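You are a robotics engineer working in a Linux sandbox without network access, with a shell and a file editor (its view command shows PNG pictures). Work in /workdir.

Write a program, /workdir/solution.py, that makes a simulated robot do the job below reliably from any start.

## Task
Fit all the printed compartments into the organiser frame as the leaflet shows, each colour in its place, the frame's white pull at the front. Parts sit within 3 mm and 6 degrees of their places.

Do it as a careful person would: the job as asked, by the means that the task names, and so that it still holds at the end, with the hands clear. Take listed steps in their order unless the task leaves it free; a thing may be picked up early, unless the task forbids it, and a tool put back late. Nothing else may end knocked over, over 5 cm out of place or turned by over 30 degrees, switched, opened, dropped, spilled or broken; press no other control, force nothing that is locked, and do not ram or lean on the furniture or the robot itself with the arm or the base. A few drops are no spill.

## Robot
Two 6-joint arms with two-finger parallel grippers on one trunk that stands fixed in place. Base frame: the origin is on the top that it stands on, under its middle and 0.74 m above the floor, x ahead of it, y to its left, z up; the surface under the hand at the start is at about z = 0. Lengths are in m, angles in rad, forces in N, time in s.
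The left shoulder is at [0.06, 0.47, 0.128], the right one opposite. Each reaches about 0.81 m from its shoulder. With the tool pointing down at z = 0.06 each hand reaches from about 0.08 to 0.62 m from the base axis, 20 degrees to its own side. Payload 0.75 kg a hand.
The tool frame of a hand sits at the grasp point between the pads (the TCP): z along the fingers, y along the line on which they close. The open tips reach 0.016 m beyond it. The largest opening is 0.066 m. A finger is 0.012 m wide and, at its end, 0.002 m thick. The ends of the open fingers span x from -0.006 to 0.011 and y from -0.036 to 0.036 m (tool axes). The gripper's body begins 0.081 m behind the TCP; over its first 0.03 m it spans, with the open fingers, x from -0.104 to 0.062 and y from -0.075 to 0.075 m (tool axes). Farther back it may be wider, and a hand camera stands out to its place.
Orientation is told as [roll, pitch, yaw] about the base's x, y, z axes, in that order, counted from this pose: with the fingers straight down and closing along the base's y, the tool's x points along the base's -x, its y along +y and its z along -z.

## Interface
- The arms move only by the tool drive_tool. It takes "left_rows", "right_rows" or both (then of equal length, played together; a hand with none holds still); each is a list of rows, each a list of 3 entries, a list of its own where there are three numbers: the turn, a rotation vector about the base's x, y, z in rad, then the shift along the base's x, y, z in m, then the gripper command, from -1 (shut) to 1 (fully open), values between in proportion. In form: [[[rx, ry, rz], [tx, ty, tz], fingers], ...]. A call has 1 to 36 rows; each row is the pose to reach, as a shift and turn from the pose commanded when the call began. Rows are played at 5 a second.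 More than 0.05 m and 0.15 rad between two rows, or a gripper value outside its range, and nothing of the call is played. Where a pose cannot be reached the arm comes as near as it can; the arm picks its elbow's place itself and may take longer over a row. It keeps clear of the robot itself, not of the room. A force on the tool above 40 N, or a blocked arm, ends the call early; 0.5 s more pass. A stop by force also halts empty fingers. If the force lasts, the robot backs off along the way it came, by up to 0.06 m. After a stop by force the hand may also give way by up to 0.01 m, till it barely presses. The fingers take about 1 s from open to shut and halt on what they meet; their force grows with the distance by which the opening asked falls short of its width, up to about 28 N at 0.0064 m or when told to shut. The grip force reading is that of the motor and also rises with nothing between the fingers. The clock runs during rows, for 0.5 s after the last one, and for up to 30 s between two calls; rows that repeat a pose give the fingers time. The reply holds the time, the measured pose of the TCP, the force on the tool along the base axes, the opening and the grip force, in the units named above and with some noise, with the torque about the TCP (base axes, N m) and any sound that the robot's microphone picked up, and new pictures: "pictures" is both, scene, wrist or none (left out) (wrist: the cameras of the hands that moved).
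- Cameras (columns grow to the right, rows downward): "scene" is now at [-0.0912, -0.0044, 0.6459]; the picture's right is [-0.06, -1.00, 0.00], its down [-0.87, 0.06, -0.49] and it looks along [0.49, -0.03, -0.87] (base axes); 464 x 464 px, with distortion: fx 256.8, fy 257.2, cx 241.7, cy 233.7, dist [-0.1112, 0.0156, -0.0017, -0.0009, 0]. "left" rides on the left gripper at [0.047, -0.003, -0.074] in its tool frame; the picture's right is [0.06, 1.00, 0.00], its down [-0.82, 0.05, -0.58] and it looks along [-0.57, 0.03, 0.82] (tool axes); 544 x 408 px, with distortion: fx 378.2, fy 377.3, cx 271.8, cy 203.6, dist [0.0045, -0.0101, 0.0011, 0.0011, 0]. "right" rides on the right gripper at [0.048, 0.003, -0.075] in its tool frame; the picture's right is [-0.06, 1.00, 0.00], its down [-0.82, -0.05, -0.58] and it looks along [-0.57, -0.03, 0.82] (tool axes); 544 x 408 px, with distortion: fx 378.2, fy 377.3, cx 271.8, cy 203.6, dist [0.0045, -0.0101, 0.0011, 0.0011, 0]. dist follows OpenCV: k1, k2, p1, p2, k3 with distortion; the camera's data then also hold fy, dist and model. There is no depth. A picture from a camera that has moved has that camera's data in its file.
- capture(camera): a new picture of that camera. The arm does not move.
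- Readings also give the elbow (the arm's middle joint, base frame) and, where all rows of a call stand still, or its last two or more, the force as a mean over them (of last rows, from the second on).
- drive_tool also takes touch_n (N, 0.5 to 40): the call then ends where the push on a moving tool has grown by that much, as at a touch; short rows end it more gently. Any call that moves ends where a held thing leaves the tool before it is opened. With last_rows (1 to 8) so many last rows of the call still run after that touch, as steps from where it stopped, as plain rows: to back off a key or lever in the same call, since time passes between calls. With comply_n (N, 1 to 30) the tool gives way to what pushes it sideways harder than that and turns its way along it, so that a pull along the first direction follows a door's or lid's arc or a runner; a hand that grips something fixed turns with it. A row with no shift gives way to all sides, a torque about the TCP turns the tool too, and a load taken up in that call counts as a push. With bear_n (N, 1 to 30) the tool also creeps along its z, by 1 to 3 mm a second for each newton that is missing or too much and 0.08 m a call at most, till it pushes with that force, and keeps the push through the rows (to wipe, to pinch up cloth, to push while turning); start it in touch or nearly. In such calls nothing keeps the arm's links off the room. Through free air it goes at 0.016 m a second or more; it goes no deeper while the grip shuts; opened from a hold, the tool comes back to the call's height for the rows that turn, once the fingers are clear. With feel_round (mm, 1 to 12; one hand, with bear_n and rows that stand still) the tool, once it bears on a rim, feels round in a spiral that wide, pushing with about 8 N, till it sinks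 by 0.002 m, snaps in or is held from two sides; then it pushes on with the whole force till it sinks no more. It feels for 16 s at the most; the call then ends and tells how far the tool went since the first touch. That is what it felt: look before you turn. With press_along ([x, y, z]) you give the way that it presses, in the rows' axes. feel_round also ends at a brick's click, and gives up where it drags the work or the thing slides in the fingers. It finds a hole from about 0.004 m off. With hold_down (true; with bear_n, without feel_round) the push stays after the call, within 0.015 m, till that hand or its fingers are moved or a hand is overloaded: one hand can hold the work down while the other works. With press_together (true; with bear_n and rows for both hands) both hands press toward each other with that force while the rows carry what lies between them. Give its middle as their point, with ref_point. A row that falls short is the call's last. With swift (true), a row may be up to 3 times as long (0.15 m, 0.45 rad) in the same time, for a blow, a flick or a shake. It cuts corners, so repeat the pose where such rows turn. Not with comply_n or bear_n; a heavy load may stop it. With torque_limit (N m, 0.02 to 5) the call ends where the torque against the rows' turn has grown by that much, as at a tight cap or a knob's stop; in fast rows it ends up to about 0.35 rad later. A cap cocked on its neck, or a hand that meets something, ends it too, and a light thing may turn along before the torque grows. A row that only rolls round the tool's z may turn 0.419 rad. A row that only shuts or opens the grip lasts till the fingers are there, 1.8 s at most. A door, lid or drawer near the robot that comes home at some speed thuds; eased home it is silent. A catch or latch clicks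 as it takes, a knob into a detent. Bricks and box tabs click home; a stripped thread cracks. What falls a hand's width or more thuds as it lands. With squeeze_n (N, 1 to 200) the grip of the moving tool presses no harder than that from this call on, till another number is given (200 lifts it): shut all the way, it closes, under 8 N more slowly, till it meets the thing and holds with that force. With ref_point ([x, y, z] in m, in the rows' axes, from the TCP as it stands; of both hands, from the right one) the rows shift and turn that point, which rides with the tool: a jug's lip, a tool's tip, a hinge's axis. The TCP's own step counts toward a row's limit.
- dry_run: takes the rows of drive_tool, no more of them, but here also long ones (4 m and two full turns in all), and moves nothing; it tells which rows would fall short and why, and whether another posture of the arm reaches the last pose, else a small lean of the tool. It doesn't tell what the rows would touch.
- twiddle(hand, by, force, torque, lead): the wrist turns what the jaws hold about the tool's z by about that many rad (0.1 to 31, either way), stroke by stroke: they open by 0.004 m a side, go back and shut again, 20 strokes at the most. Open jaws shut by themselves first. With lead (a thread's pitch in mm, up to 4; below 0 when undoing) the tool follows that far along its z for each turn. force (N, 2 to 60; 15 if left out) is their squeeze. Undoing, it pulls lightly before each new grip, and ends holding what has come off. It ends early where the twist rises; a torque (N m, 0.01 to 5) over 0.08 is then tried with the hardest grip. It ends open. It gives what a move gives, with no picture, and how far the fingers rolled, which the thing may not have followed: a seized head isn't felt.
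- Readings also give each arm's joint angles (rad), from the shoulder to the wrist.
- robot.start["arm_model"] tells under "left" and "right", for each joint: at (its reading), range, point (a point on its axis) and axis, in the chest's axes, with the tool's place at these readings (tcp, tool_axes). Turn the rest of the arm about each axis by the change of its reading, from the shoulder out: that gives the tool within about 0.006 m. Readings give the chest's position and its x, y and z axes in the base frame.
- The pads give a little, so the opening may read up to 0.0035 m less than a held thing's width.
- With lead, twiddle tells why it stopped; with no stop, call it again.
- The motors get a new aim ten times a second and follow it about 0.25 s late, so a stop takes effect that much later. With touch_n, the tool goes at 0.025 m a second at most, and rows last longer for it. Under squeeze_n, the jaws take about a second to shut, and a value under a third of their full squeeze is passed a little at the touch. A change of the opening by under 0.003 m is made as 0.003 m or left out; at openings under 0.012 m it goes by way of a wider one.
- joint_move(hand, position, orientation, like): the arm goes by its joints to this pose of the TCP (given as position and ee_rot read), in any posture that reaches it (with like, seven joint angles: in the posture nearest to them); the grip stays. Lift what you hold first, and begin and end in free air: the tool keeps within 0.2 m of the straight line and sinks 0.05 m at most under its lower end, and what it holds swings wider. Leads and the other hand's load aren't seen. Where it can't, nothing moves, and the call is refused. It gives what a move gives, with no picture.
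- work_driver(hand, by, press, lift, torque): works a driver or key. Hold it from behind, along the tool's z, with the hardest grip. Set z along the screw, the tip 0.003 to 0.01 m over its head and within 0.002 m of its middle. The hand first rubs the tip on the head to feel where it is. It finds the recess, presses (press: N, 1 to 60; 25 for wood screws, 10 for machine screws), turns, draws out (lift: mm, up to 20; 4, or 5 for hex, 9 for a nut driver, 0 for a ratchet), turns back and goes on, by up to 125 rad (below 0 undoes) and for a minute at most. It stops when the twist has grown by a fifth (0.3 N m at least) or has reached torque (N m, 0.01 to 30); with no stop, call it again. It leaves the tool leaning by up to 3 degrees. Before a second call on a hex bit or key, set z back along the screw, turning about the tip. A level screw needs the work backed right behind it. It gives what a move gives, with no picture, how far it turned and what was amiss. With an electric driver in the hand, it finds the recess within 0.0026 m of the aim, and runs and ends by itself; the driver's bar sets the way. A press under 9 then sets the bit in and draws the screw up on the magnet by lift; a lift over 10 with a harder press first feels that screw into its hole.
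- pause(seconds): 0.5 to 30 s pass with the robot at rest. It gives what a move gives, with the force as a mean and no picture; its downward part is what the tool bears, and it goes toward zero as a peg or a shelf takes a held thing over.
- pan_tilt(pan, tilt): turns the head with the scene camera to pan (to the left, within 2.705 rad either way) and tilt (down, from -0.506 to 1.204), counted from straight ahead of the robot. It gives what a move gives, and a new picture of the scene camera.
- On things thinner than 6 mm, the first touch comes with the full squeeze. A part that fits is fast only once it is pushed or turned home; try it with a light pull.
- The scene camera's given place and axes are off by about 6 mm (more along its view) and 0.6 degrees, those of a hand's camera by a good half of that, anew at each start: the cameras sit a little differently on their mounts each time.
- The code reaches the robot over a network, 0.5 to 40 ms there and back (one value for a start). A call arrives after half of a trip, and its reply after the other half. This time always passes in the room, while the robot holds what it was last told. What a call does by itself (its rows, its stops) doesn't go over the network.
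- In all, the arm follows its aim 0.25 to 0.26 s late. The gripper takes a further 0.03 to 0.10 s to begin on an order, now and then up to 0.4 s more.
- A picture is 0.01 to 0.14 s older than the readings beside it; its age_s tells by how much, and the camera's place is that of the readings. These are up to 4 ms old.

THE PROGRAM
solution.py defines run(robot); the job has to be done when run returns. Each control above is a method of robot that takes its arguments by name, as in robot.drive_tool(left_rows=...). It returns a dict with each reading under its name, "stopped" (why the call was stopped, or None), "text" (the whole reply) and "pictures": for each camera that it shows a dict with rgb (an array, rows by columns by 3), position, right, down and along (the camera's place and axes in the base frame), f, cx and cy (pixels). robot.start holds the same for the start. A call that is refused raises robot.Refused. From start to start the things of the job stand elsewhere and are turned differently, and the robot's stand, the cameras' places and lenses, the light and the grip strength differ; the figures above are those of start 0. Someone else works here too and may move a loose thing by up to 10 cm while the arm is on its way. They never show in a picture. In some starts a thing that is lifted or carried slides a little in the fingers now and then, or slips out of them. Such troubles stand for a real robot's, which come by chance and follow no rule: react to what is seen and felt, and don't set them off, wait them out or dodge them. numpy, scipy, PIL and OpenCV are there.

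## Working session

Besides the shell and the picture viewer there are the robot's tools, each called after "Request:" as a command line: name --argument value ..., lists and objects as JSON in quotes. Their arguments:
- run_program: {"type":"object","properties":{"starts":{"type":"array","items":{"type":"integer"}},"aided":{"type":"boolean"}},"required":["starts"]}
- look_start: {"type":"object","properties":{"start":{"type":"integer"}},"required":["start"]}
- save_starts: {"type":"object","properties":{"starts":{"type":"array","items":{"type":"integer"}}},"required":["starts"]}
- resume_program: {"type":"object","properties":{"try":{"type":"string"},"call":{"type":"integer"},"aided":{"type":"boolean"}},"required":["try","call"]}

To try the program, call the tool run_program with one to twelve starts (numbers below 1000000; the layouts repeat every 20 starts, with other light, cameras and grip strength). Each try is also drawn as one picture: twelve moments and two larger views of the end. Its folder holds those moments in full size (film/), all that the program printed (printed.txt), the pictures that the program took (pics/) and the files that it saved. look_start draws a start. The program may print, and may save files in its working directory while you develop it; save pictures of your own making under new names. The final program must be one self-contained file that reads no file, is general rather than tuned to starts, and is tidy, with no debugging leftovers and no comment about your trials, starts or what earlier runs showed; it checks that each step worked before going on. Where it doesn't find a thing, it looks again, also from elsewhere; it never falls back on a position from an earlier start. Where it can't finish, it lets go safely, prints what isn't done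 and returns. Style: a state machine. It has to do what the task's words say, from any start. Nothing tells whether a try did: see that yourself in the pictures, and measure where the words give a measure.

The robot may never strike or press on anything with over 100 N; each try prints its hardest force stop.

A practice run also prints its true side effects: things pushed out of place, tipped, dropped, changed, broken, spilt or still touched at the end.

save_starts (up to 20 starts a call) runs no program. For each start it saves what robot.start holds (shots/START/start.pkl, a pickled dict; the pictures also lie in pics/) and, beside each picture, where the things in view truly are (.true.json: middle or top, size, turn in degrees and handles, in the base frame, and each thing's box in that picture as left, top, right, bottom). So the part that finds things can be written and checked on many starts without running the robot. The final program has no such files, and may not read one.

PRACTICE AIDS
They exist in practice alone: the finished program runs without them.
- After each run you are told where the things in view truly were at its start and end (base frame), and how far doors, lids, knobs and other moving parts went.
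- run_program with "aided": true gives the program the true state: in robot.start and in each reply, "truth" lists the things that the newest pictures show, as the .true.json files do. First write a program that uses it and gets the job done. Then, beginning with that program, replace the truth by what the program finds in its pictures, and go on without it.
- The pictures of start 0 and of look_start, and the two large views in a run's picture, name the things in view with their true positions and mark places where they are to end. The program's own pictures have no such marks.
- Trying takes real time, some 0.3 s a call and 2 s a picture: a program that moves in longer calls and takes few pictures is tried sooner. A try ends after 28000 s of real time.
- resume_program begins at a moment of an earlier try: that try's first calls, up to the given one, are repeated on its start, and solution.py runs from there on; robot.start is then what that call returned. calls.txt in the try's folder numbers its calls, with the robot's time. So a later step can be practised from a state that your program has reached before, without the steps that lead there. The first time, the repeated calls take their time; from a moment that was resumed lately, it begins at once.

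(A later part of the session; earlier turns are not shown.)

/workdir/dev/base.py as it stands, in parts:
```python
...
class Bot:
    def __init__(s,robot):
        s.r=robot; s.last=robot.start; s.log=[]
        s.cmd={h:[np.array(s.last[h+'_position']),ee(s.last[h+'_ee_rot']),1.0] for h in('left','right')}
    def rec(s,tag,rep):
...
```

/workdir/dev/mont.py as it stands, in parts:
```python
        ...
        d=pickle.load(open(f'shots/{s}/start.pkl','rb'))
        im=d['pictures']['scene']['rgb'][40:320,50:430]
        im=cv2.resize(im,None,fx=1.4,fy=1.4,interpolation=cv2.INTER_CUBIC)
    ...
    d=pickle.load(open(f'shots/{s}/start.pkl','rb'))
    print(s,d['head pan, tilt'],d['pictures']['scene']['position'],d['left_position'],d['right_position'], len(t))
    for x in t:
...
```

View /workdir/dev/a.png

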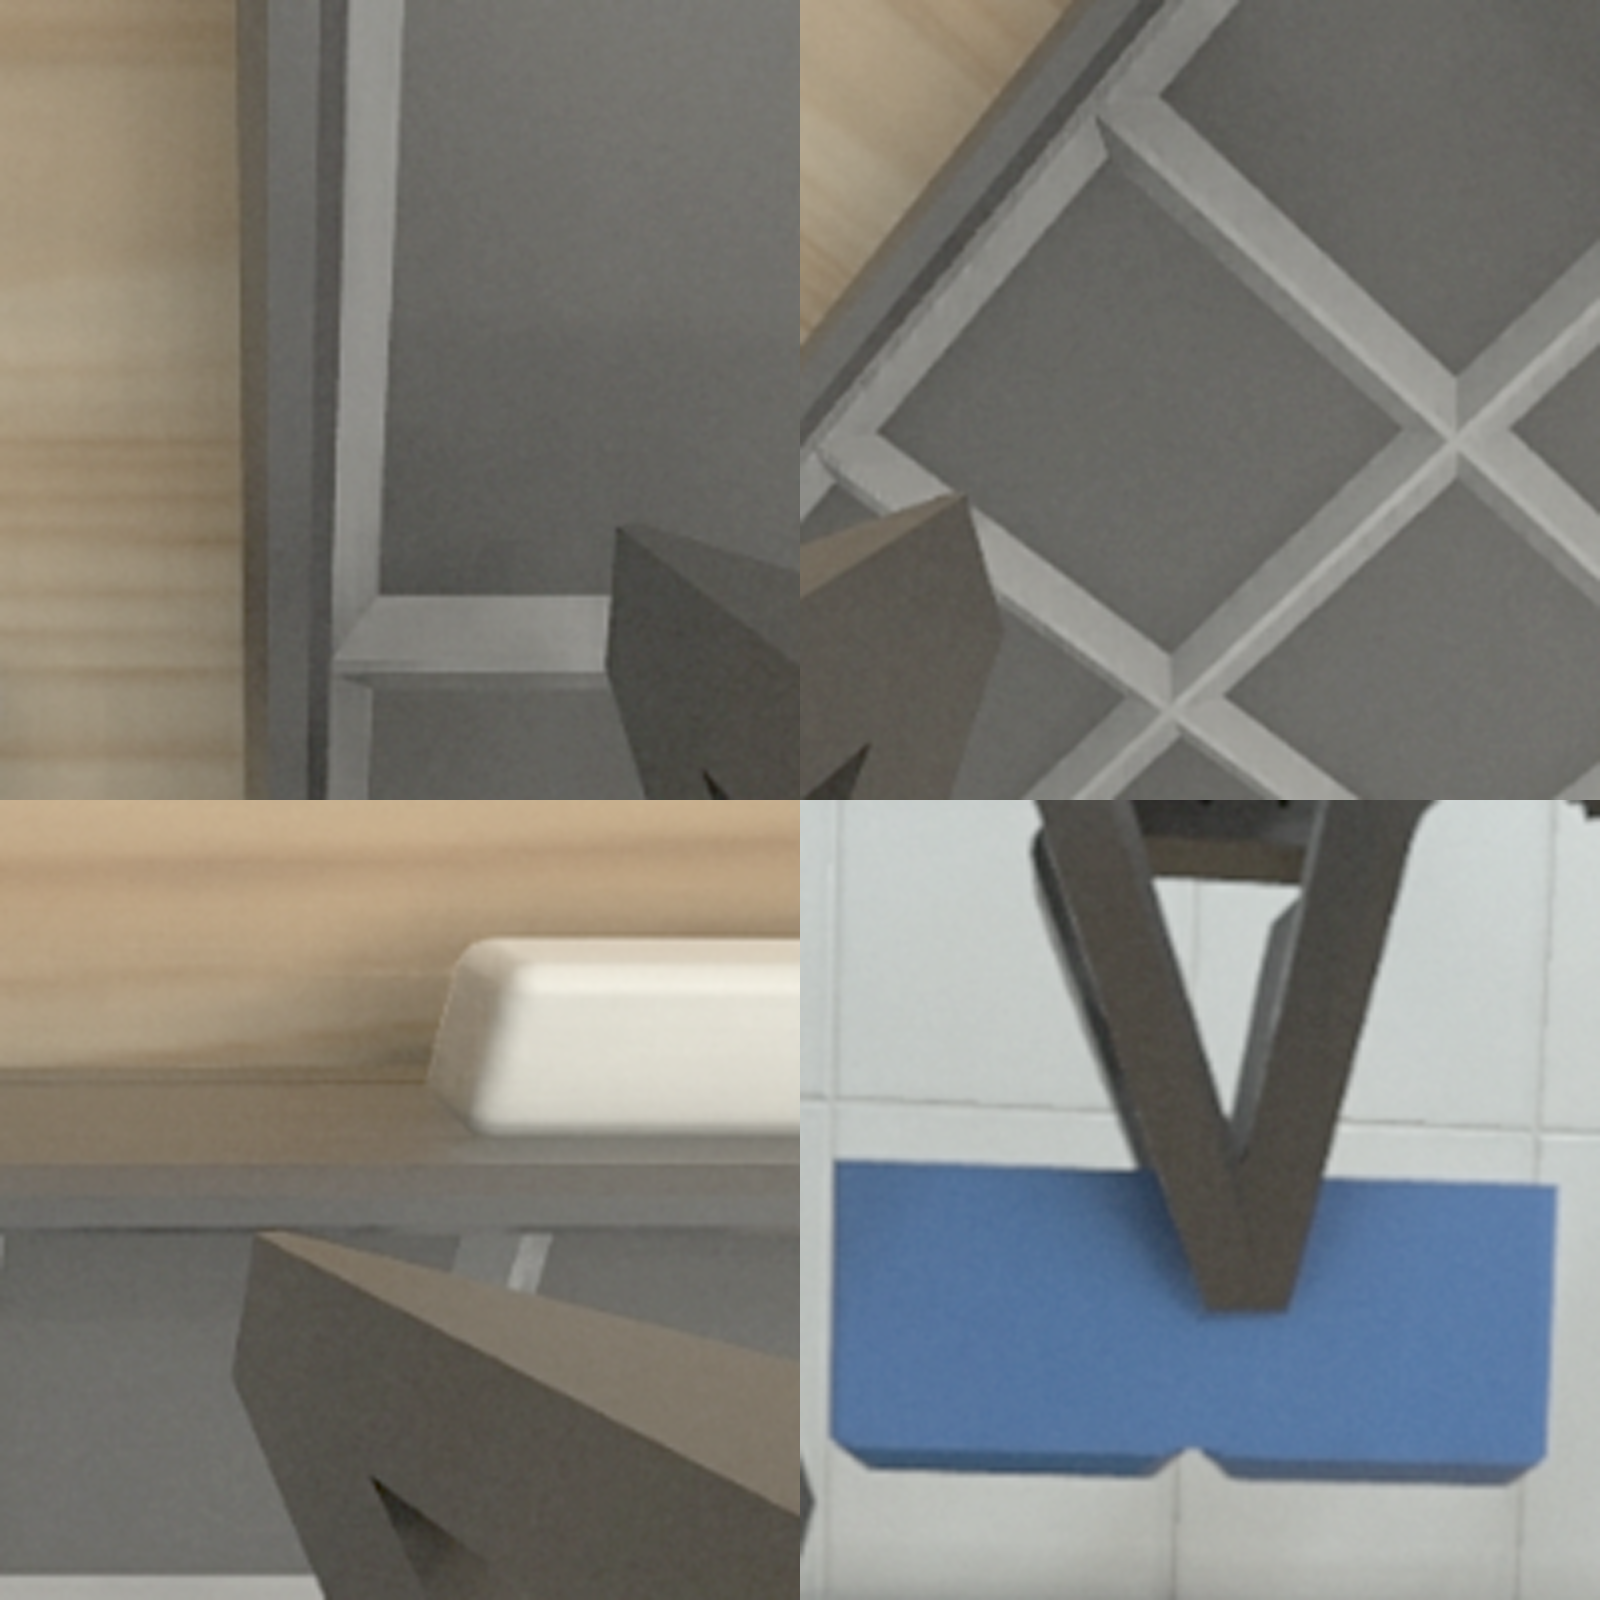

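```bash
cd /workdir; cat > dev/calib.py <<'E'
# geometry calibration: bundle fit of camera poses and shape parameters to image edges
import pickle,cv2,numpy as np,sys
from scipy.spatial.transform import Rotation as Rot
from scipy.optimize import least_squares
from scipy.ndimage import map_coordinates
def pose(R,p):
    T=np.eye(4);T[:3,:3]=R;T[:3,3]=p;return T
inv=np.linalg.inv
rz=lambda a:Rot.from_rotvec([0,0,a]).as_matrix()
def ex(v): return pose(Rot.from_rotvec(v[:3]).as_matrix(),v[3:])
def camT(p):
    R=np.array([p['right'],p['down'],p['along']]).T; u,s,v=np.linalg.svd(R); return pose(u@v,p['position'])
def proj(p,T,P):
    Q=P@T[:3,:3].T+T[:3,3]; x=Q[:,0]/Q[:,2];y=Q[:,1]/Q[:,2];k=p['dist'];r=x*x+y*y;g=1+k[0]*r+k[1]*r*r
    return np.c_[p['f']*(x*g+2*k[2]*x*y+k[3]*(r+2*x*x))+p['cx'],p['fy']*(y*g+k[2]*(r+2*y*y)+2*k[3]*x*y)+p['cy']]
def fmask(w=0.066):
    m=np.zeros((408,544),'u1')
    cv2.fillPoly(m,[np.array([[0,180],[143,136],[158,175],[80,408],[0,408]]),np.array([[544,160],[403,120],[396,165],[488,408],[544,408]])],1)
    return m
def seg(a,b,n):
    t=(np.arange(n)+.5)/n; return np.array(a)+t[:,None]*(np.array(b)-np.array(a))
def frame_edges(g):
    P=[];D=[];I=[];K=[]
    for i in range(5):
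        for j in range(4):
            c=np.array([(i-2)*45,(j-1.5)*45,0])
            for k in range(4):
                R=rz(k*np.pi/2); n=R[:,0]; d=R[:,1]
                for kind,off,z in((0,22.5-g['rb'],g['fz']),(1,22.5-g['rt'],g['fz']+g['rh'])):
                    pts=c+n*off+seg(-d*15,d*15,5)+[0,0,z]
                    P+=list(pts);D+=[d]*5;I+=[n]*5;K+=[kind]*5
    for k in range(4):
        R=rz(k*np.pi/2); n=R[:,0]; d=R[:,1]; a,b=(g['hx'],g['hy']) if k%2==0 else (g['hy'],g['hx']); b=110 if k%2 else 88
        for kind,off,z in((2,a,g['bz']),(3,a,g['sz']),(4,a-g['oc'],28)):
            pts=n*off+seg(-d*b,d*b,30)+[0,0,z]
            P+=list(pts);D+=[d]*30;I+=[n]*30;K+=[kind]*30
    return np.array(P)/1000,np.array(D),np.array(I),np.array(K)
def frame_vis(P,N,K,c):
    v=c-P; v/=np.linalg.norm(v,axis=1)[:,None]
    a=(v*N).sum(1); 
    top=P+v*((0.028-P[:,2])/v[:,2])[:,None]
    clear=(abs(top[:,0])<.112)&(abs(top[:,1])<.0895)
    slope=v[:,2]-a
    return ((K==0)&clear&(slope>.3))|((K==1)&clear&(slope<-.05)&(abs(P[:,0])<.11)&(abs(P[:,1])<.088))|((K==2)&(a>.1)&(abs(P[:,0])>.045))|((K==3)&(a<-.05)&(a>-v[:,2]*.5)&(abs(P[:,0])>.045))|((K==4)&(a<-v[:,2]*1.1)&(abs(P[:,0])>.045))
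def part_edges(g,nx):
    P=[];D=[];I=[];K=[]
    H=[g['w']/2+(nx-1)*22.5,g['w']/2];H0=[22+(nx-1)*22.5,22]
    for k in range(4):
        R=rz(k*np.pi/2); n=R[:,0]; d=R[:,1]; a=H[k%2]; b=H0[1-k%2]-5
        for kind,off,z in((0,a,38),(1,a-g['t'],38),(2,a,g['foot']),(3,a-g['t'],g['floor'])):
            P+=list(n*off+seg(-d*b,d*b,16)+[0,0,z]);D+=[d]*16;I+=[n]*16;K+=[kind]*16
    for s in(1,-1):
        for i in range(nx-1):
            n=np.array([s,0,0.]);d=np.array([0,1.,0])
            P+=list(n*g['dt']/2+seg(-d*16,d*16,16)+[(i-(nx-2)/2)*45,0,g['dz']]);D+=[d]*16;I+=[n]*16;K+=[4]*16
    return np.array(P)/1000,np.array(D),np.array(I),np.array(K)
def part_vis(nx):
    def f(P,N,K,c):
        v=c-P; v/=np.linalg.norm(v,axis=1)[:,None]; a=(v*N).sum(1)
        top=P+v*((0.038-P[:,2])/v[:,2])[:,None]
        clear=(abs(top[:,0])<.0185+(nx-1)*.0225)&(abs(top[:,1])<.0185)
        return ((K==0)&(a<-.02))|(K==1)|((K==2)&(a>.08))|((K==3)&clear&(nx==1))|((K==4)&clear)
    return f
def match(pic,T,P,D,N,K,vis,W,mask,pol):
    im=cv2.GaussianBlur(np.sqrt(pic['rgb'].astype('f4')),(0,0),.7)
    uv=proj(pic,T,P); t=proj(pic,T,P+D*1e-4)-uv; t/=np.linalg.norm(t,axis=1)[:,None]; n=np.c_[-t[:,1],t[:,0]]
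    n*=np.sign(((proj(pic,T,P+N*1e-4)-uv)*n).sum(1))[:,None]
    ok=vis(P,N,K,inv(T)[:3,3])&(uv[:,0]>3)&(uv[:,0]<540)&(uv[:,1]>3)&(uv[:,1]<404)&((P@T[2,:3]+T[2,3])>.02)
    i=np.where(ok)[0]; i=i[mask[uv[i,1].astype(int),uv[i,0].astype(int)]==0]
    s=np.arange(-W-1,W+1.01,.25)
    pr=0
    for k in(-2,0,2):
        q=(uv[i,None]+s[None,:,None]*n[i,None]+k*t[i,None]).astype('f4'); pr=pr+cv2.remap(im,q[...,0],q[...,1],cv2.INTER_CUBIC,borderMode=cv2.BORDER_REPLICATE)/3
    g=pr[:,8:]-pr[:,:-8]; s=s[4:-4]; p=pol[K[i]]
    r=np.where(p[:,None]==0,np.linalg.norm(g,axis=2),g.sum(2)*p[:,None]/1.73)
    j=(r*np.exp(-.5*(s/W/1.2)**2)).argmax(1); good=(r[np.arange(len(i)),j]>.35)&(j>0)&(j<len(s)-1)
    return i[good],(uv[i]+s[j,None]*n[i])[good],n[i][good]
def bundle(items,g,free,fix_first=5):
    for it,W in enumerate([20,14,10,7,5,3,3,2,2,2]):
        for I in items:
            P,D,N,K=I['edges'](g); I['m']=match(I['pic'],I['T'],P,D,N,K,I['vis'],W,I['mask'],I['pol'])
            i,q,n=I['m']
            r=least_squares(lambda v:np.r_[((proj(I['pic'],I['T']@ex(v),P[i])-q)*n).sum(1),v[:3]*W*W*.3],np.zeros(6),loss='cauchy',f_scale=W/4,x_scale=[1,1,1,.1,.1,.1]); I['T']=I['T']@ex(r.x)
        if it<fix_first: continue
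        # linearised joint step
        A=[];b=[]
        for k,I in enumerate(items):
            i,q,n=I['m']; P=I['edges'](g)[0][i]; f=lambda T,P:((proj(I['pic'],T,P)-q)*n).sum(1)
            r0=f(I['T'],P); J=np.zeros((len(i),len(free)+6*len(items)))
            for a,name in enumerate(free): J[:,a]=(f(I['T'],I['edges']({**g,name:g[name]+.01})[0][i])-r0)/.01
            for a in range(6): J[:,len(free)+6*k+a]=(f(I['T']@ex(np.eye(6)[a]*1e-5),P)-r0)/1e-5
            w=1/np.sqrt(1+(r0/.6)**2); A.append(J*w[:,None]);b.append(-r0*w); I['r']=r0
        A=np.vstack(A);b=np.concatenate(b); H=A.T@A+1e-2*np.eye(A.shape[1]); x=np.linalg.solve(H,A.T@b)
        for a,name in enumerate(free): g[name]+=x[a]
        for k,I in enumerate(items): I['T']=I['T']@ex(x[len(free)+6*k:][:6])
    print({k:round(float(v),2) for k,v in g.items()},np.round(np.sqrt(np.diag(inv(H))[:len(free)])*.5,2))
def draw(items,g,name):
    ims=[]
    for I in items:
        im=cv2.resize((255*(I['pic']['rgb']/255.)**.7).astype('u1'),None,fx=1.5,fy=1.5); P,D,N,K=I['edges'](g); v=I['vis'](P,N,K,inv(I['T'])[:3,3])
        for u,k in zip(proj(I['pic'],I['T'],P[v]),K[v]):
            if abs(u).max()<2000: cv2.circle(im,tuple(((u+.5)*1.5-.5).round().astype(int)),1,[(255,0,0),(0,255,0),(0,0,255),(255,0,255),(0,255,255)][k],-1)
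        ims.append(im)
    ims+=[ims[0]*0]*6
    cv2.imwrite(name,np.vstack([np.hstack(ims[2*k:2*k+2]) for k in range(2)])[...,::-1])
R0=np.diag([-1.,1,-1])
def report(items):
    for I in items:
        Ct=I['W']@inv(I['T']); Cr=camT(I['pic']); rep=I['rep']
        Tr=pose(Rot.from_euler('xyz',rep['right_ee_rot']).as_matrix()@R0,rep['right_position']); Tt=Ct@inv(Cr)@Tr
        E=inv(Tr)@Tt
        print(I['k'],len(I['r']),'med %.2f'%np.median(abs(I['r'])),'base dp',np.round((Tt-Tr)[:3,3]*1000,1),'dr',np.round(np.degrees(Rot.from_matrix(Tt[:3,:3]@Tr[:3,:3].T).as_rotvec()),2),'tool dp',np.round(E[:3,3]*1000,1),'dr',np.round(np.degrees(Rot.from_matrix(E[:3,:3]).as_rotvec()),2),np.round(np.delete(rep['right_joint angles'],2),2))
if __name__=='__main__':
    L=pickle.load(open('runs/006_start0/log.pkl','rb'))
    W=pose(rz(-np.pi/2),[.382,-.045,0]); items=[]
    for k in range(1,12):
        pic=L[k]['rep']['pictures']['right']
        items.append(dict(k=k,rep=L[k]['rep'],W=W,pic=pic,T=inv(camT(pic))@W,edges=frame_edges,vis=frame_vis,mask=fmask(),pol=np.array([1,1,1,1,1])))
    g=dict(rb=4,rt=.4,rh=3.6,fz=4,hx=118,hy=95.5,bz=0,sz=26,oc=2)
    bundle(items,g,['rb','rt','rh','fz','hx','hy','sz','oc']); report(items); draw([items[k] for k in(0,3,6,10)],g,'dev/a.png')
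    items=[]
    for k,nx,p,y in [(14,1,[.229,-.265],7),(15,1,[.229,-.265],7),(16,1,[.229,-.265],7),(29,2,[.338,-.284],-28),(30,2,[.338,-.284],-28),(31,2,[.338,-.284],-28),(14,2,[.338,-.284],-28),(29,3,[.438,-.354],-91),(30,3,[.438,-.354],-91)]:
        pic=L[k]['rep']['pictures']['right']; W=pose(rz(np.radians(y)),p+[.009])
        items.append(dict(k=k,rep=L[k]['rep'],W=W,pic=pic,T=inv(camT(pic))@W,edges=lambda g,nx=nx:part_edges(g,nx),vis=part_vis(nx),mask=fmask(),pol=np.array([0,1,0,0,-1])))
    g=dict(w=44,t=2,foot=4,floor=6,dt=2.5,dz=28)
    bundle(items,g,['w','t','foot','floor','dt','dz']); report(items); draw([items[k] for k in(1,2,3,6)],g,'dev/b.png')
E
python3 dev/calib.py
```

```text
{'rb': 3.73, 'rt': 0.39, 'rh': 3.54, 'fz': 4.66, 'hx': 117.96, 'hy': 95.46, 'bz': 0.0, 'sz': 21.92, 'oc': 0.18} [0.01 0.39 0.3  0.26 0.07 0.06 0.47 0.43]
1 355 med 0.01 base dp [-3.5 -0.2 -5.5] dr [2.81 1.19 4.44] tool dp [ 1.7 -0.1  6.3] dr [-1.41  1.16 -5.07] [0.87 0.58 0.86 0.23 1.9  0.93]
2 310 med 0.01 base dp [-2.9  0.2 -4.9] dr [3.33 1.36 4.04] tool dp [0.8 0.3 5.6] dr [-1.51  1.33 -5.02] [0.83 0.8  0.74 0.3  1.87 0.88]
3 271 med 0.01 base dp [-2.1  0.4 -7.1] dr [0.95 1.54 3.89] tool dp [2.1 0.6 7.1] dr [-0.93  1.47 -3.93] [ 1.08  0.44  1.45 -0.    1.27  1.08]
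4 251 med 0.00 base dp [-1.8  0.5 -6.7] dr [1.11 1.33 3.82] tool dp [0.8 1.6 6.7] dr [-1.65  0.17 -3.85] [0.91 0.37 1.56 0.01 1.23 0.12]
5 259 med 0.01 base dp [-1.3  0.8 -7.1] dr [1.15 1.11 3.9 ] tool dp [-0.8  1.2  7.1] dr [-1.12 -1.07 -3.92] [ 0.86  0.41  1.47  0.02  1.27 -0.72]
6 175 med 0.01 base dp [-1.6  0.8 -6.8] dr [1.31 1.05 4.18] tool dp [-1.7  0.2  6.8] dr [ 0.26 -1.55 -4.23] [ 0.86  0.49  1.2   0.01  1.47 -1.59]
7 267 med 0.02 base dp [-1.3  0.  -6.7] dr [1.27 1.4  4.18] tool dp [0.8 0.9 6.7] dr [-1.84  0.11 -4.21] [0.85 0.49 1.22 0.01 1.44 0.06]
8 140 med 0.01 base dp [-2.2  0.6 -6.8] dr [1.27 1.37 4.16] tool dp [ 2.1 -1.   6.8] dr [ 0.01  1.79 -4.2 ] [ 0.86  0.49  1.22 -0.01  1.45  1.65]
9 181 med 0.01 base dp [-2.2  0.8 -7.1] dr [1.24 1.36 4.2 ] tool dp [ 1.  -2.2  7.1] dr [ 1.23  1.22 -4.24] [ 0.91  0.62  1.08 -0.02  1.46  2.48]
10 257 med 0.00 base dp [-0.3  2.3 -5. ] dr [ 1.4  -0.69  3.63] tool dp [ 0.4 -0.2  5.5] dr [ 0.61  1.34 -3.66] [0.87 0.55 1.28 0.27 1.06 2.34]
11 169 med 0.01 base dp [-2.2  0.8 -7.1] dr [0.96 1.24 3.57] tool dp [2.2 0.9 7.1] dr [-0.94  1.18 -3.6 ] [ 0.96  0.32  1.73 -0.01  1.1   0.96]
{'w': 43.9, 't': 2.07, 'foot': 3.79, 'floor': 6.65, 'dt': 3.12, 'dz': 29.74} [0.1  0.01 0.13 0.1  0.03 0.06]
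14 172 med 0.01 base dp [-2.9  1.1 -3. ] dr [1.15 1.29 4.04] tool dp [2.8 1.4 3. ] dr [-1.31  1.11 -4.04] [ 0.88 -0.23  2.19 -0.    1.18  0.76]
15 168 med 0.01 base dp [-2.6  0.7 -3.3] dr [1.05 1.11 3.79] tool dp [2.5 1.  3.2] dr [-1.22  0.98 -3.77] [ 0.88 -0.18  2.28 -0.    1.02  0.76]
16 163 med 0.01 base dp [-2.   0.6 -3.5] dr [1.   1.04 3.65] tool dp [2.  0.8 3.5] dr [-1.16  0.93 -3.64] [ 0.88 -0.1   2.34 -0.    0.89  0.76]
29 96 med 0.23 base dp [ 0.  -4.   7.9] dr [6.22 3.72 5.45] tool dp [-1.9 -3.6 -7.9] dr [-3.79  6.13 -5.5 ] [ 0.6  -0.03  1.97 -0.01  1.2   1.08]
30 128 med 0.01 base dp [-1.   0.8 -3.6] dr [1.52 0.91 3.9 ] tool dp [1.3 0.2 3.6] dr [-0.96  1.53 -3.88] [ 0.6   0.04  2.04 -0.01  1.05  1.08]
31 128 med 0.03 base dp [-0.7  0.5 -3.8] dr [1.33 0.84 3.71] tool dp [0.9 0.1 3.8] dr [-0.82  1.37 -3.7 ] [ 0.6   0.1   2.1  -0.01  0.94  1.08]
14 159 med 0.02 base dp [-2.9  0.7 -3. ] dr [1.34 1.27 4.13] tool dp [2.8 1.  3. ] dr [-1.49  1.07 -4.14] [ 0.88 -0.23  2.19 -0.    1.18  0.76]
29 167 med 0.22 base dp [-2.4  1.  -3.7] dr [1.67 0.58 4.22] tool dp [ 2.6 -0.2  3.7] dr [-1.23  1.25 -4.22] [ 0.6  -0.03  1.97 -0.01  1.2   1.08]
30 104 med 0.61 base dp [  9.8  16.9 -15. ] dr [-5.48 -0.65 -4.79] tool dp [-0.7 19.5 15.1] dr [ 4.6  -3.15  4.73] [ 0.6   0.04  2.04 -0.01  1.05  1.08]
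```

View /workdir/dev/a.png

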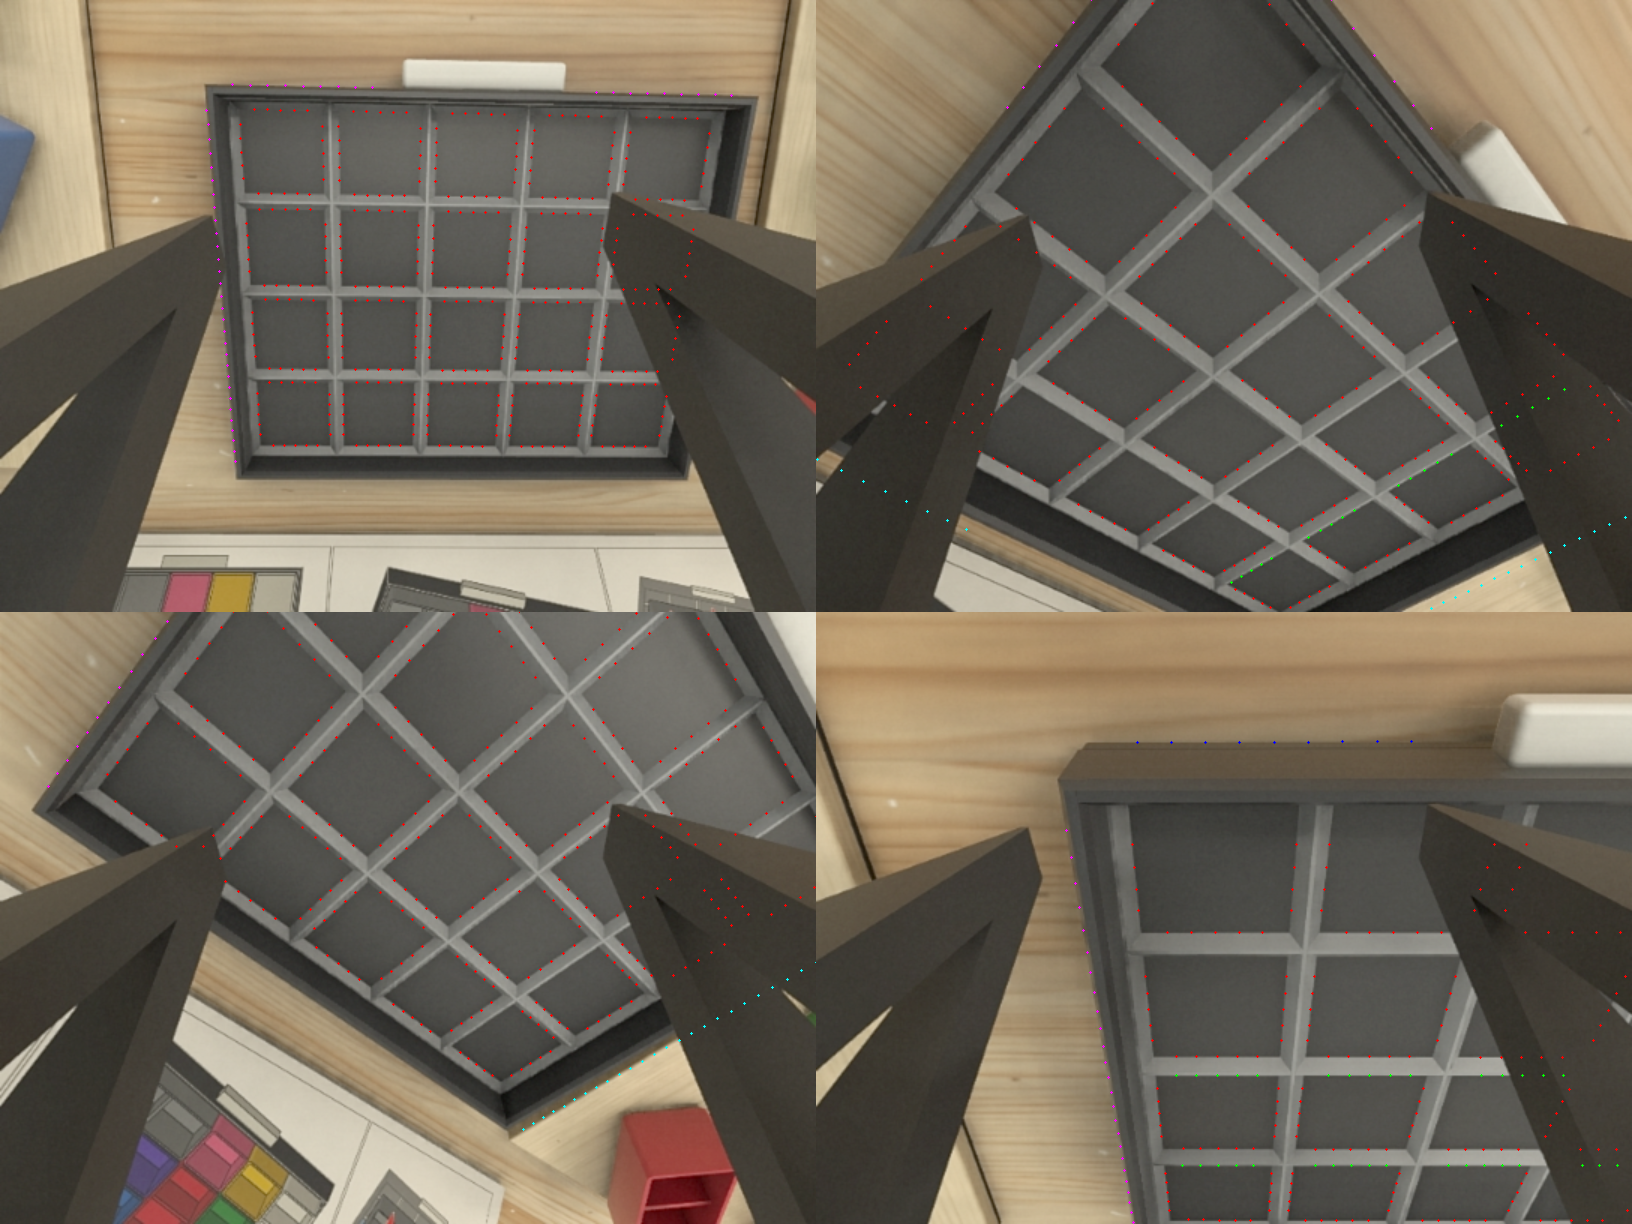

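View /workdir/dev/b.png

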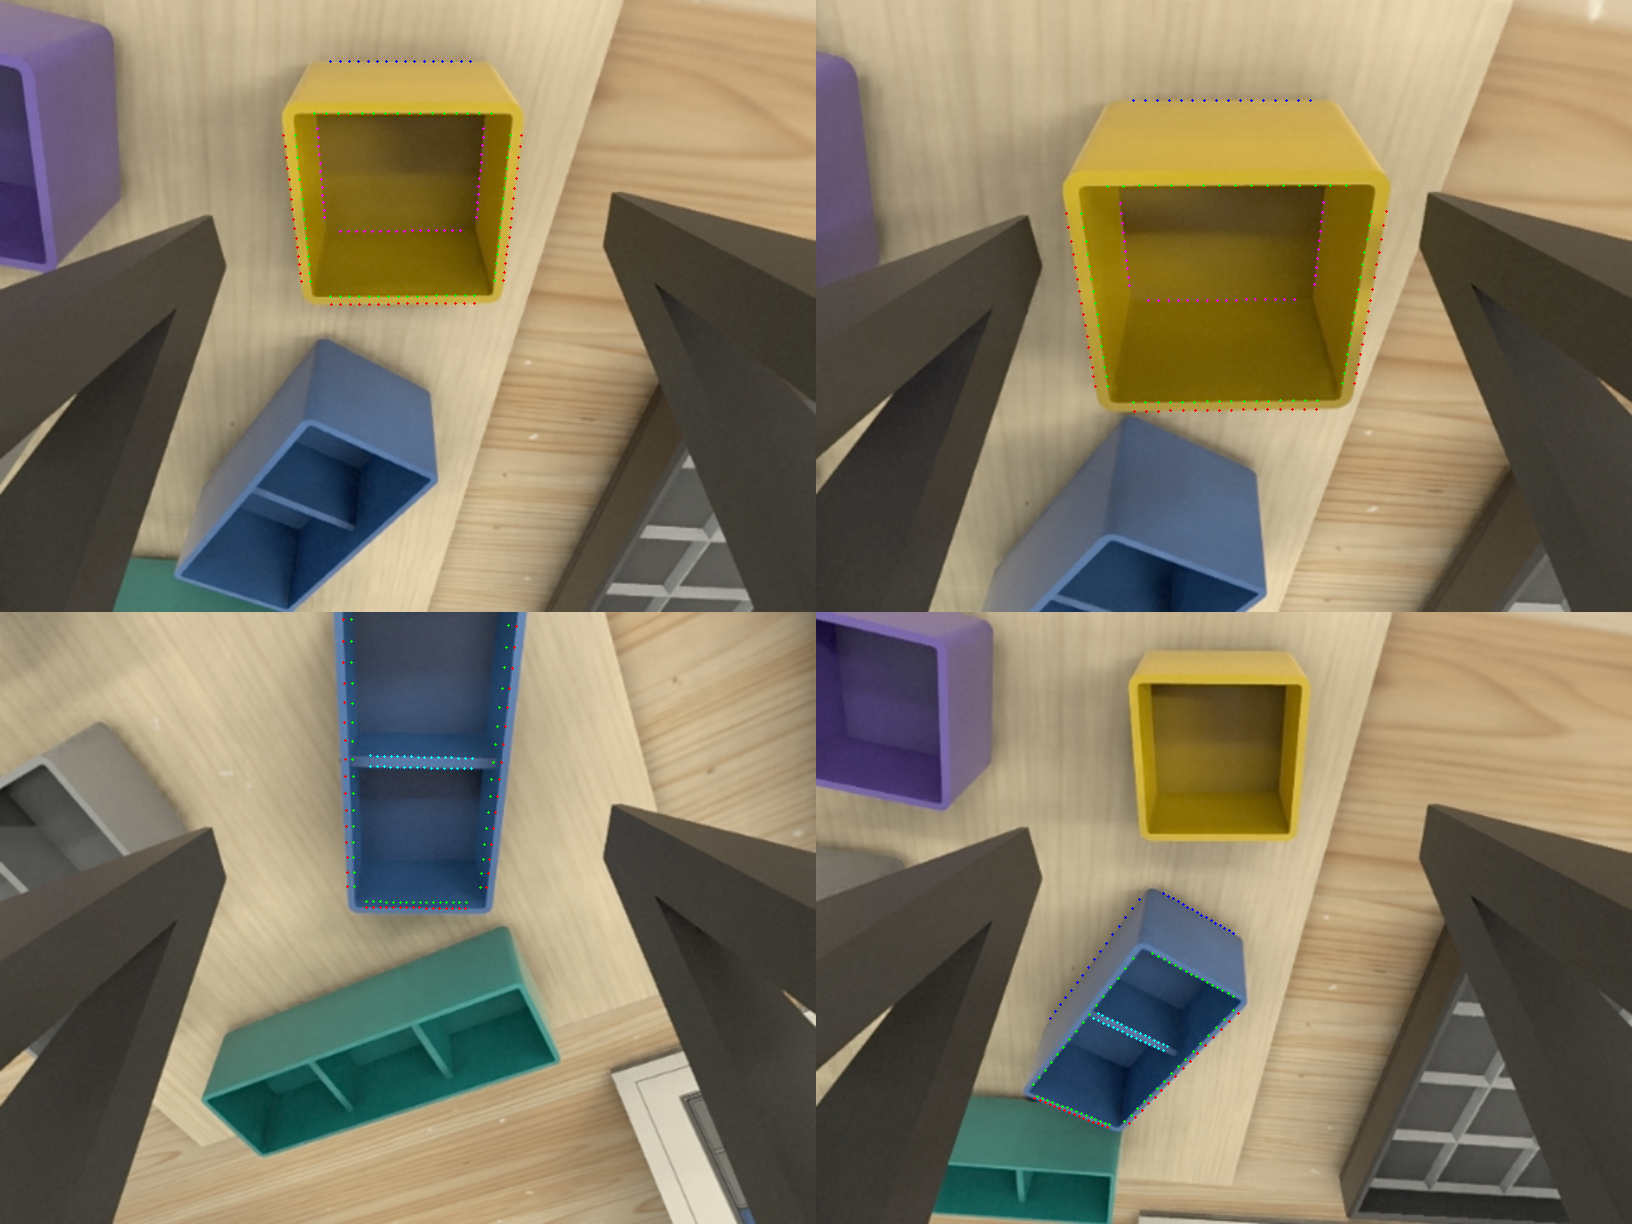

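```bash
cd /workdir; python3 - <<'E'
s=open('dev/calib.py').read()
s=s.replace("""    j=(r*np.exp(-.5*(s/W/1.2)**2)).argmax(1); good=(r[np.arange(len(i)),j]>.35)&(j>0)&(j<len(s)-1)
    return i[good],(uv[i]+s[j,None]*n[i])[good],n[i][good]""","""    pk=np.zeros_like(r); pk[:,1:-1]=r[:,1:-1]*((r[:,1:-1]>=r[:,2:])&(r[:,1:-1]>=r[:,:-2]))
    j=(pk*np.exp(-.5*(s/W/1.2)**2)).argmax(1); a=np.arange(len(i)); good=(pk[a,j]>.35); j=np.clip(j,1,len(s)-2)
    off=s[j]+.25*.5*(r[a,j-1]-r[a,j+1])/(r[a,j-1]-2*r[a,j]+r[a,j+1]-1e-9)
    return i[good],(uv[i]+off[:,None]*n[i])[good],n[i][good]""")
s=s.replace("g=dict(rb=4,rt=.4,rh=3.6,fz=4,hx=118,hy=95.5,bz=0,sz=26,oc=2)","g=dict(rb=3.8,rt=.4,rh=3.6,fz=8,hx=118,hy=95.5,bz=2,sz=25.5,oc=2)")
s=s.replace("['rb','rt','rh','fz','hx','hy','sz','oc']","['rb','rt','rh','bz','hx','hy','sz','oc']")
s=s.replace("(29,2,[.338,-.284],-28),","").replace(",(30,3,[.438,-.354],-91)","").replace("dt=2.5,dz=28","dt=3,dz=30").replace("floor=6,","floor=6.5,")
s+='''
    # profiles across the walls
'''
open('dev/calib.py','w').write(s)
E
python3 dev/calib.py; python3 -c "
import pickle,cv2,numpy as np
L=pickle.load(open('runs/006_start0/log.pkl','rb'))
def z(k,c,x0,y0,w,h,s,g=1):
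    im=L[k]['rep']['pictures'][c]['rgb'][y0:y0+h,x0:x0+w,::-1]; im=(255*(im/255.)**g).astype('u1')
    return cv2.resize(im,None,fx=s,fy=s,interpolation=cv2.INTER_CUBIC)
cv2.imwrite('dev/a.png',np.vstack([np.hstack([z(11,'right',150,60,100,100,8,.5),z(7,'right',250,290,100,100,8,.4)]),np.hstack([z(47,'left',180,160,200,200,4,.6)[::-1,::-1],z(52,'left',195,160,200,200,4,.6)[::-1,::-1]])]))
"
```

```text
{'rb': 3.74, 'rt': 0.49, 'rh': 3.43, 'fz': 8.0, 'hx': 117.92, 'hy': 95.45, 'bz': 3.32, 'sz': 25.44, 'oc': 1.9} [0.01 0.38 0.3  0.27 0.07 0.06 0.28 0.13]
1 366 med 0.08 base dp [-3.4 -0.2 -2.2] dr [2.82 1.21 4.44] tool dp [ 2.6 -0.2  3.1] dr [-1.42  1.18 -5.07] [0.87 0.58 0.86 0.23 1.9  0.93]
2 322 med 0.08 base dp [-2.9  0.2 -1.6] dr [3.35 1.37 4.05] tool dp [2.1 0.2 2.5] dr [-1.52  1.34 -5.03] [0.83 0.8  0.74 0.3  1.87 0.88]
3 278 med 0.06 base dp [-2.1  0.4 -3.8] dr [0.94 1.54 3.9 ] tool dp [2.1 0.5 3.8] dr [-0.93  1.46 -3.93] [ 1.08  0.44  1.45 -0.    1.27  1.08]
4 258 med 0.06 base dp [-1.8  0.6 -3.4] dr [1.09 1.32 3.81] tool dp [0.8 1.7 3.4] dr [-1.63  0.17 -3.84] [0.91 0.37 1.56 0.01 1.23 0.12]
5 289 med 0.08 base dp [-1.3  0.8 -3.7] dr [1.14 1.13 3.9 ] tool dp [-0.8  1.2  3.8] dr [-1.13 -1.07 -3.92] [ 0.86  0.41  1.47  0.02  1.27 -0.72]
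6 180 med 0.09 base dp [-1.6  0.9 -3.4] dr [1.28 1.04 4.18] tool dp [-1.8  0.3  3.5] dr [ 0.25 -1.52 -4.22] [ 0.86  0.49  1.2   0.01  1.47 -1.59]
7 272 med 0.06 base dp [-1.5 -0.1 -3.5] dr [1.34 1.3  4.2 ] tool dp [1.1 1.  3.5] dr [-1.82 -0.   -4.22] [0.85 0.49 1.22 0.01 1.44 0.06]
8 151 med 0.04 base dp [-2.2  0.5 -3.5] dr [1.3  1.35 4.17] tool dp [ 2.  -1.1  3.5] dr [-0.02  1.8  -4.2 ] [ 0.86  0.49  1.22 -0.01  1.45  1.65]
9 182 med 0.08 base dp [-2.2  0.7 -3.8] dr [1.25 1.35 4.21] tool dp [ 0.9 -2.2  3.7] dr [ 1.22  1.24 -4.25] [ 0.91  0.62  1.08 -0.02  1.46  2.48]
10 257 med 0.06 base dp [-0.3  2.3 -1.6] dr [ 1.4  -0.7   3.62] tool dp [ 1.6 -0.3  2.3] dr [ 0.6   1.35 -3.66] [0.87 0.55 1.28 0.27 1.06 2.34]
11 172 med 0.08 base dp [-2.2  0.7 -3.8] dr [0.99 1.26 3.58] tool dp [2.1 0.8 3.8] dr [-0.97  1.2  -3.61] [ 0.96  0.32  1.73 -0.01  1.1   0.96]
{'w': 43.78, 't': 2.06, 'foot': 3.91, 'floor': 6.73, 'dt': 3.08, 'dz': 29.77} [0.11 0.01 0.14 0.1  0.04 0.07]
14 171 med 0.10 base dp [-2.9  1.1 -3.4] dr [1.16 1.24 4.03] tool dp [2.7 1.4 3.4] dr [-1.31  1.06 -4.03] [ 0.88 -0.23  2.19 -0.    1.18  0.76]
15 168 med 0.08 base dp [-2.5  0.7 -3.5] dr [1.06 1.13 3.79] tool dp [2.4 1.  3.5] dr [-1.23  1.01 -3.78] [ 0.88 -0.18  2.28 -0.    1.02  0.76]
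16 164 med 0.08 base dp [-1.9  0.6 -3.7] dr [0.98 1.04 3.63] tool dp [1.8 0.8 3.7] dr [-1.14  0.93 -3.61] [ 0.88 -0.1   2.34 -0.    0.89  0.76]
30 127 med 0.07 base dp [-1.   0.8 -3.8] dr [1.38 0.86 3.9 ] tool dp [1.3 0.2 3.8] dr [-0.86  1.43 -3.89] [ 0.6   0.04  2.04 -0.01  1.05  1.08]
31 128 med 0.08 base dp [-0.6  0.5 -4. ] dr [1.28 0.79 3.71] tool dp [0.8 0.1 4. ] dr [-0.81  1.31 -3.7 ] [ 0.6   0.1   2.1  -0.01  0.94  1.08]
14 160 med 0.12 base dp [-2.7  0.6 -3.4] dr [1.34 1.21 4.15] tool dp [2.6 0.9 3.4] dr [-1.48  1.01 -4.15] [ 0.88 -0.23  2.19 -0.    1.18  0.76]
29 159 med 0.07 base dp [-1.3  1.3 -3.8] dr [1.51 0.89 4.03] tool dp [1.8 0.6 3.8] dr [-0.93  1.45 -4.04] [ 0.6  -0.03  1.97 -0.01  1.2   1.08]
```

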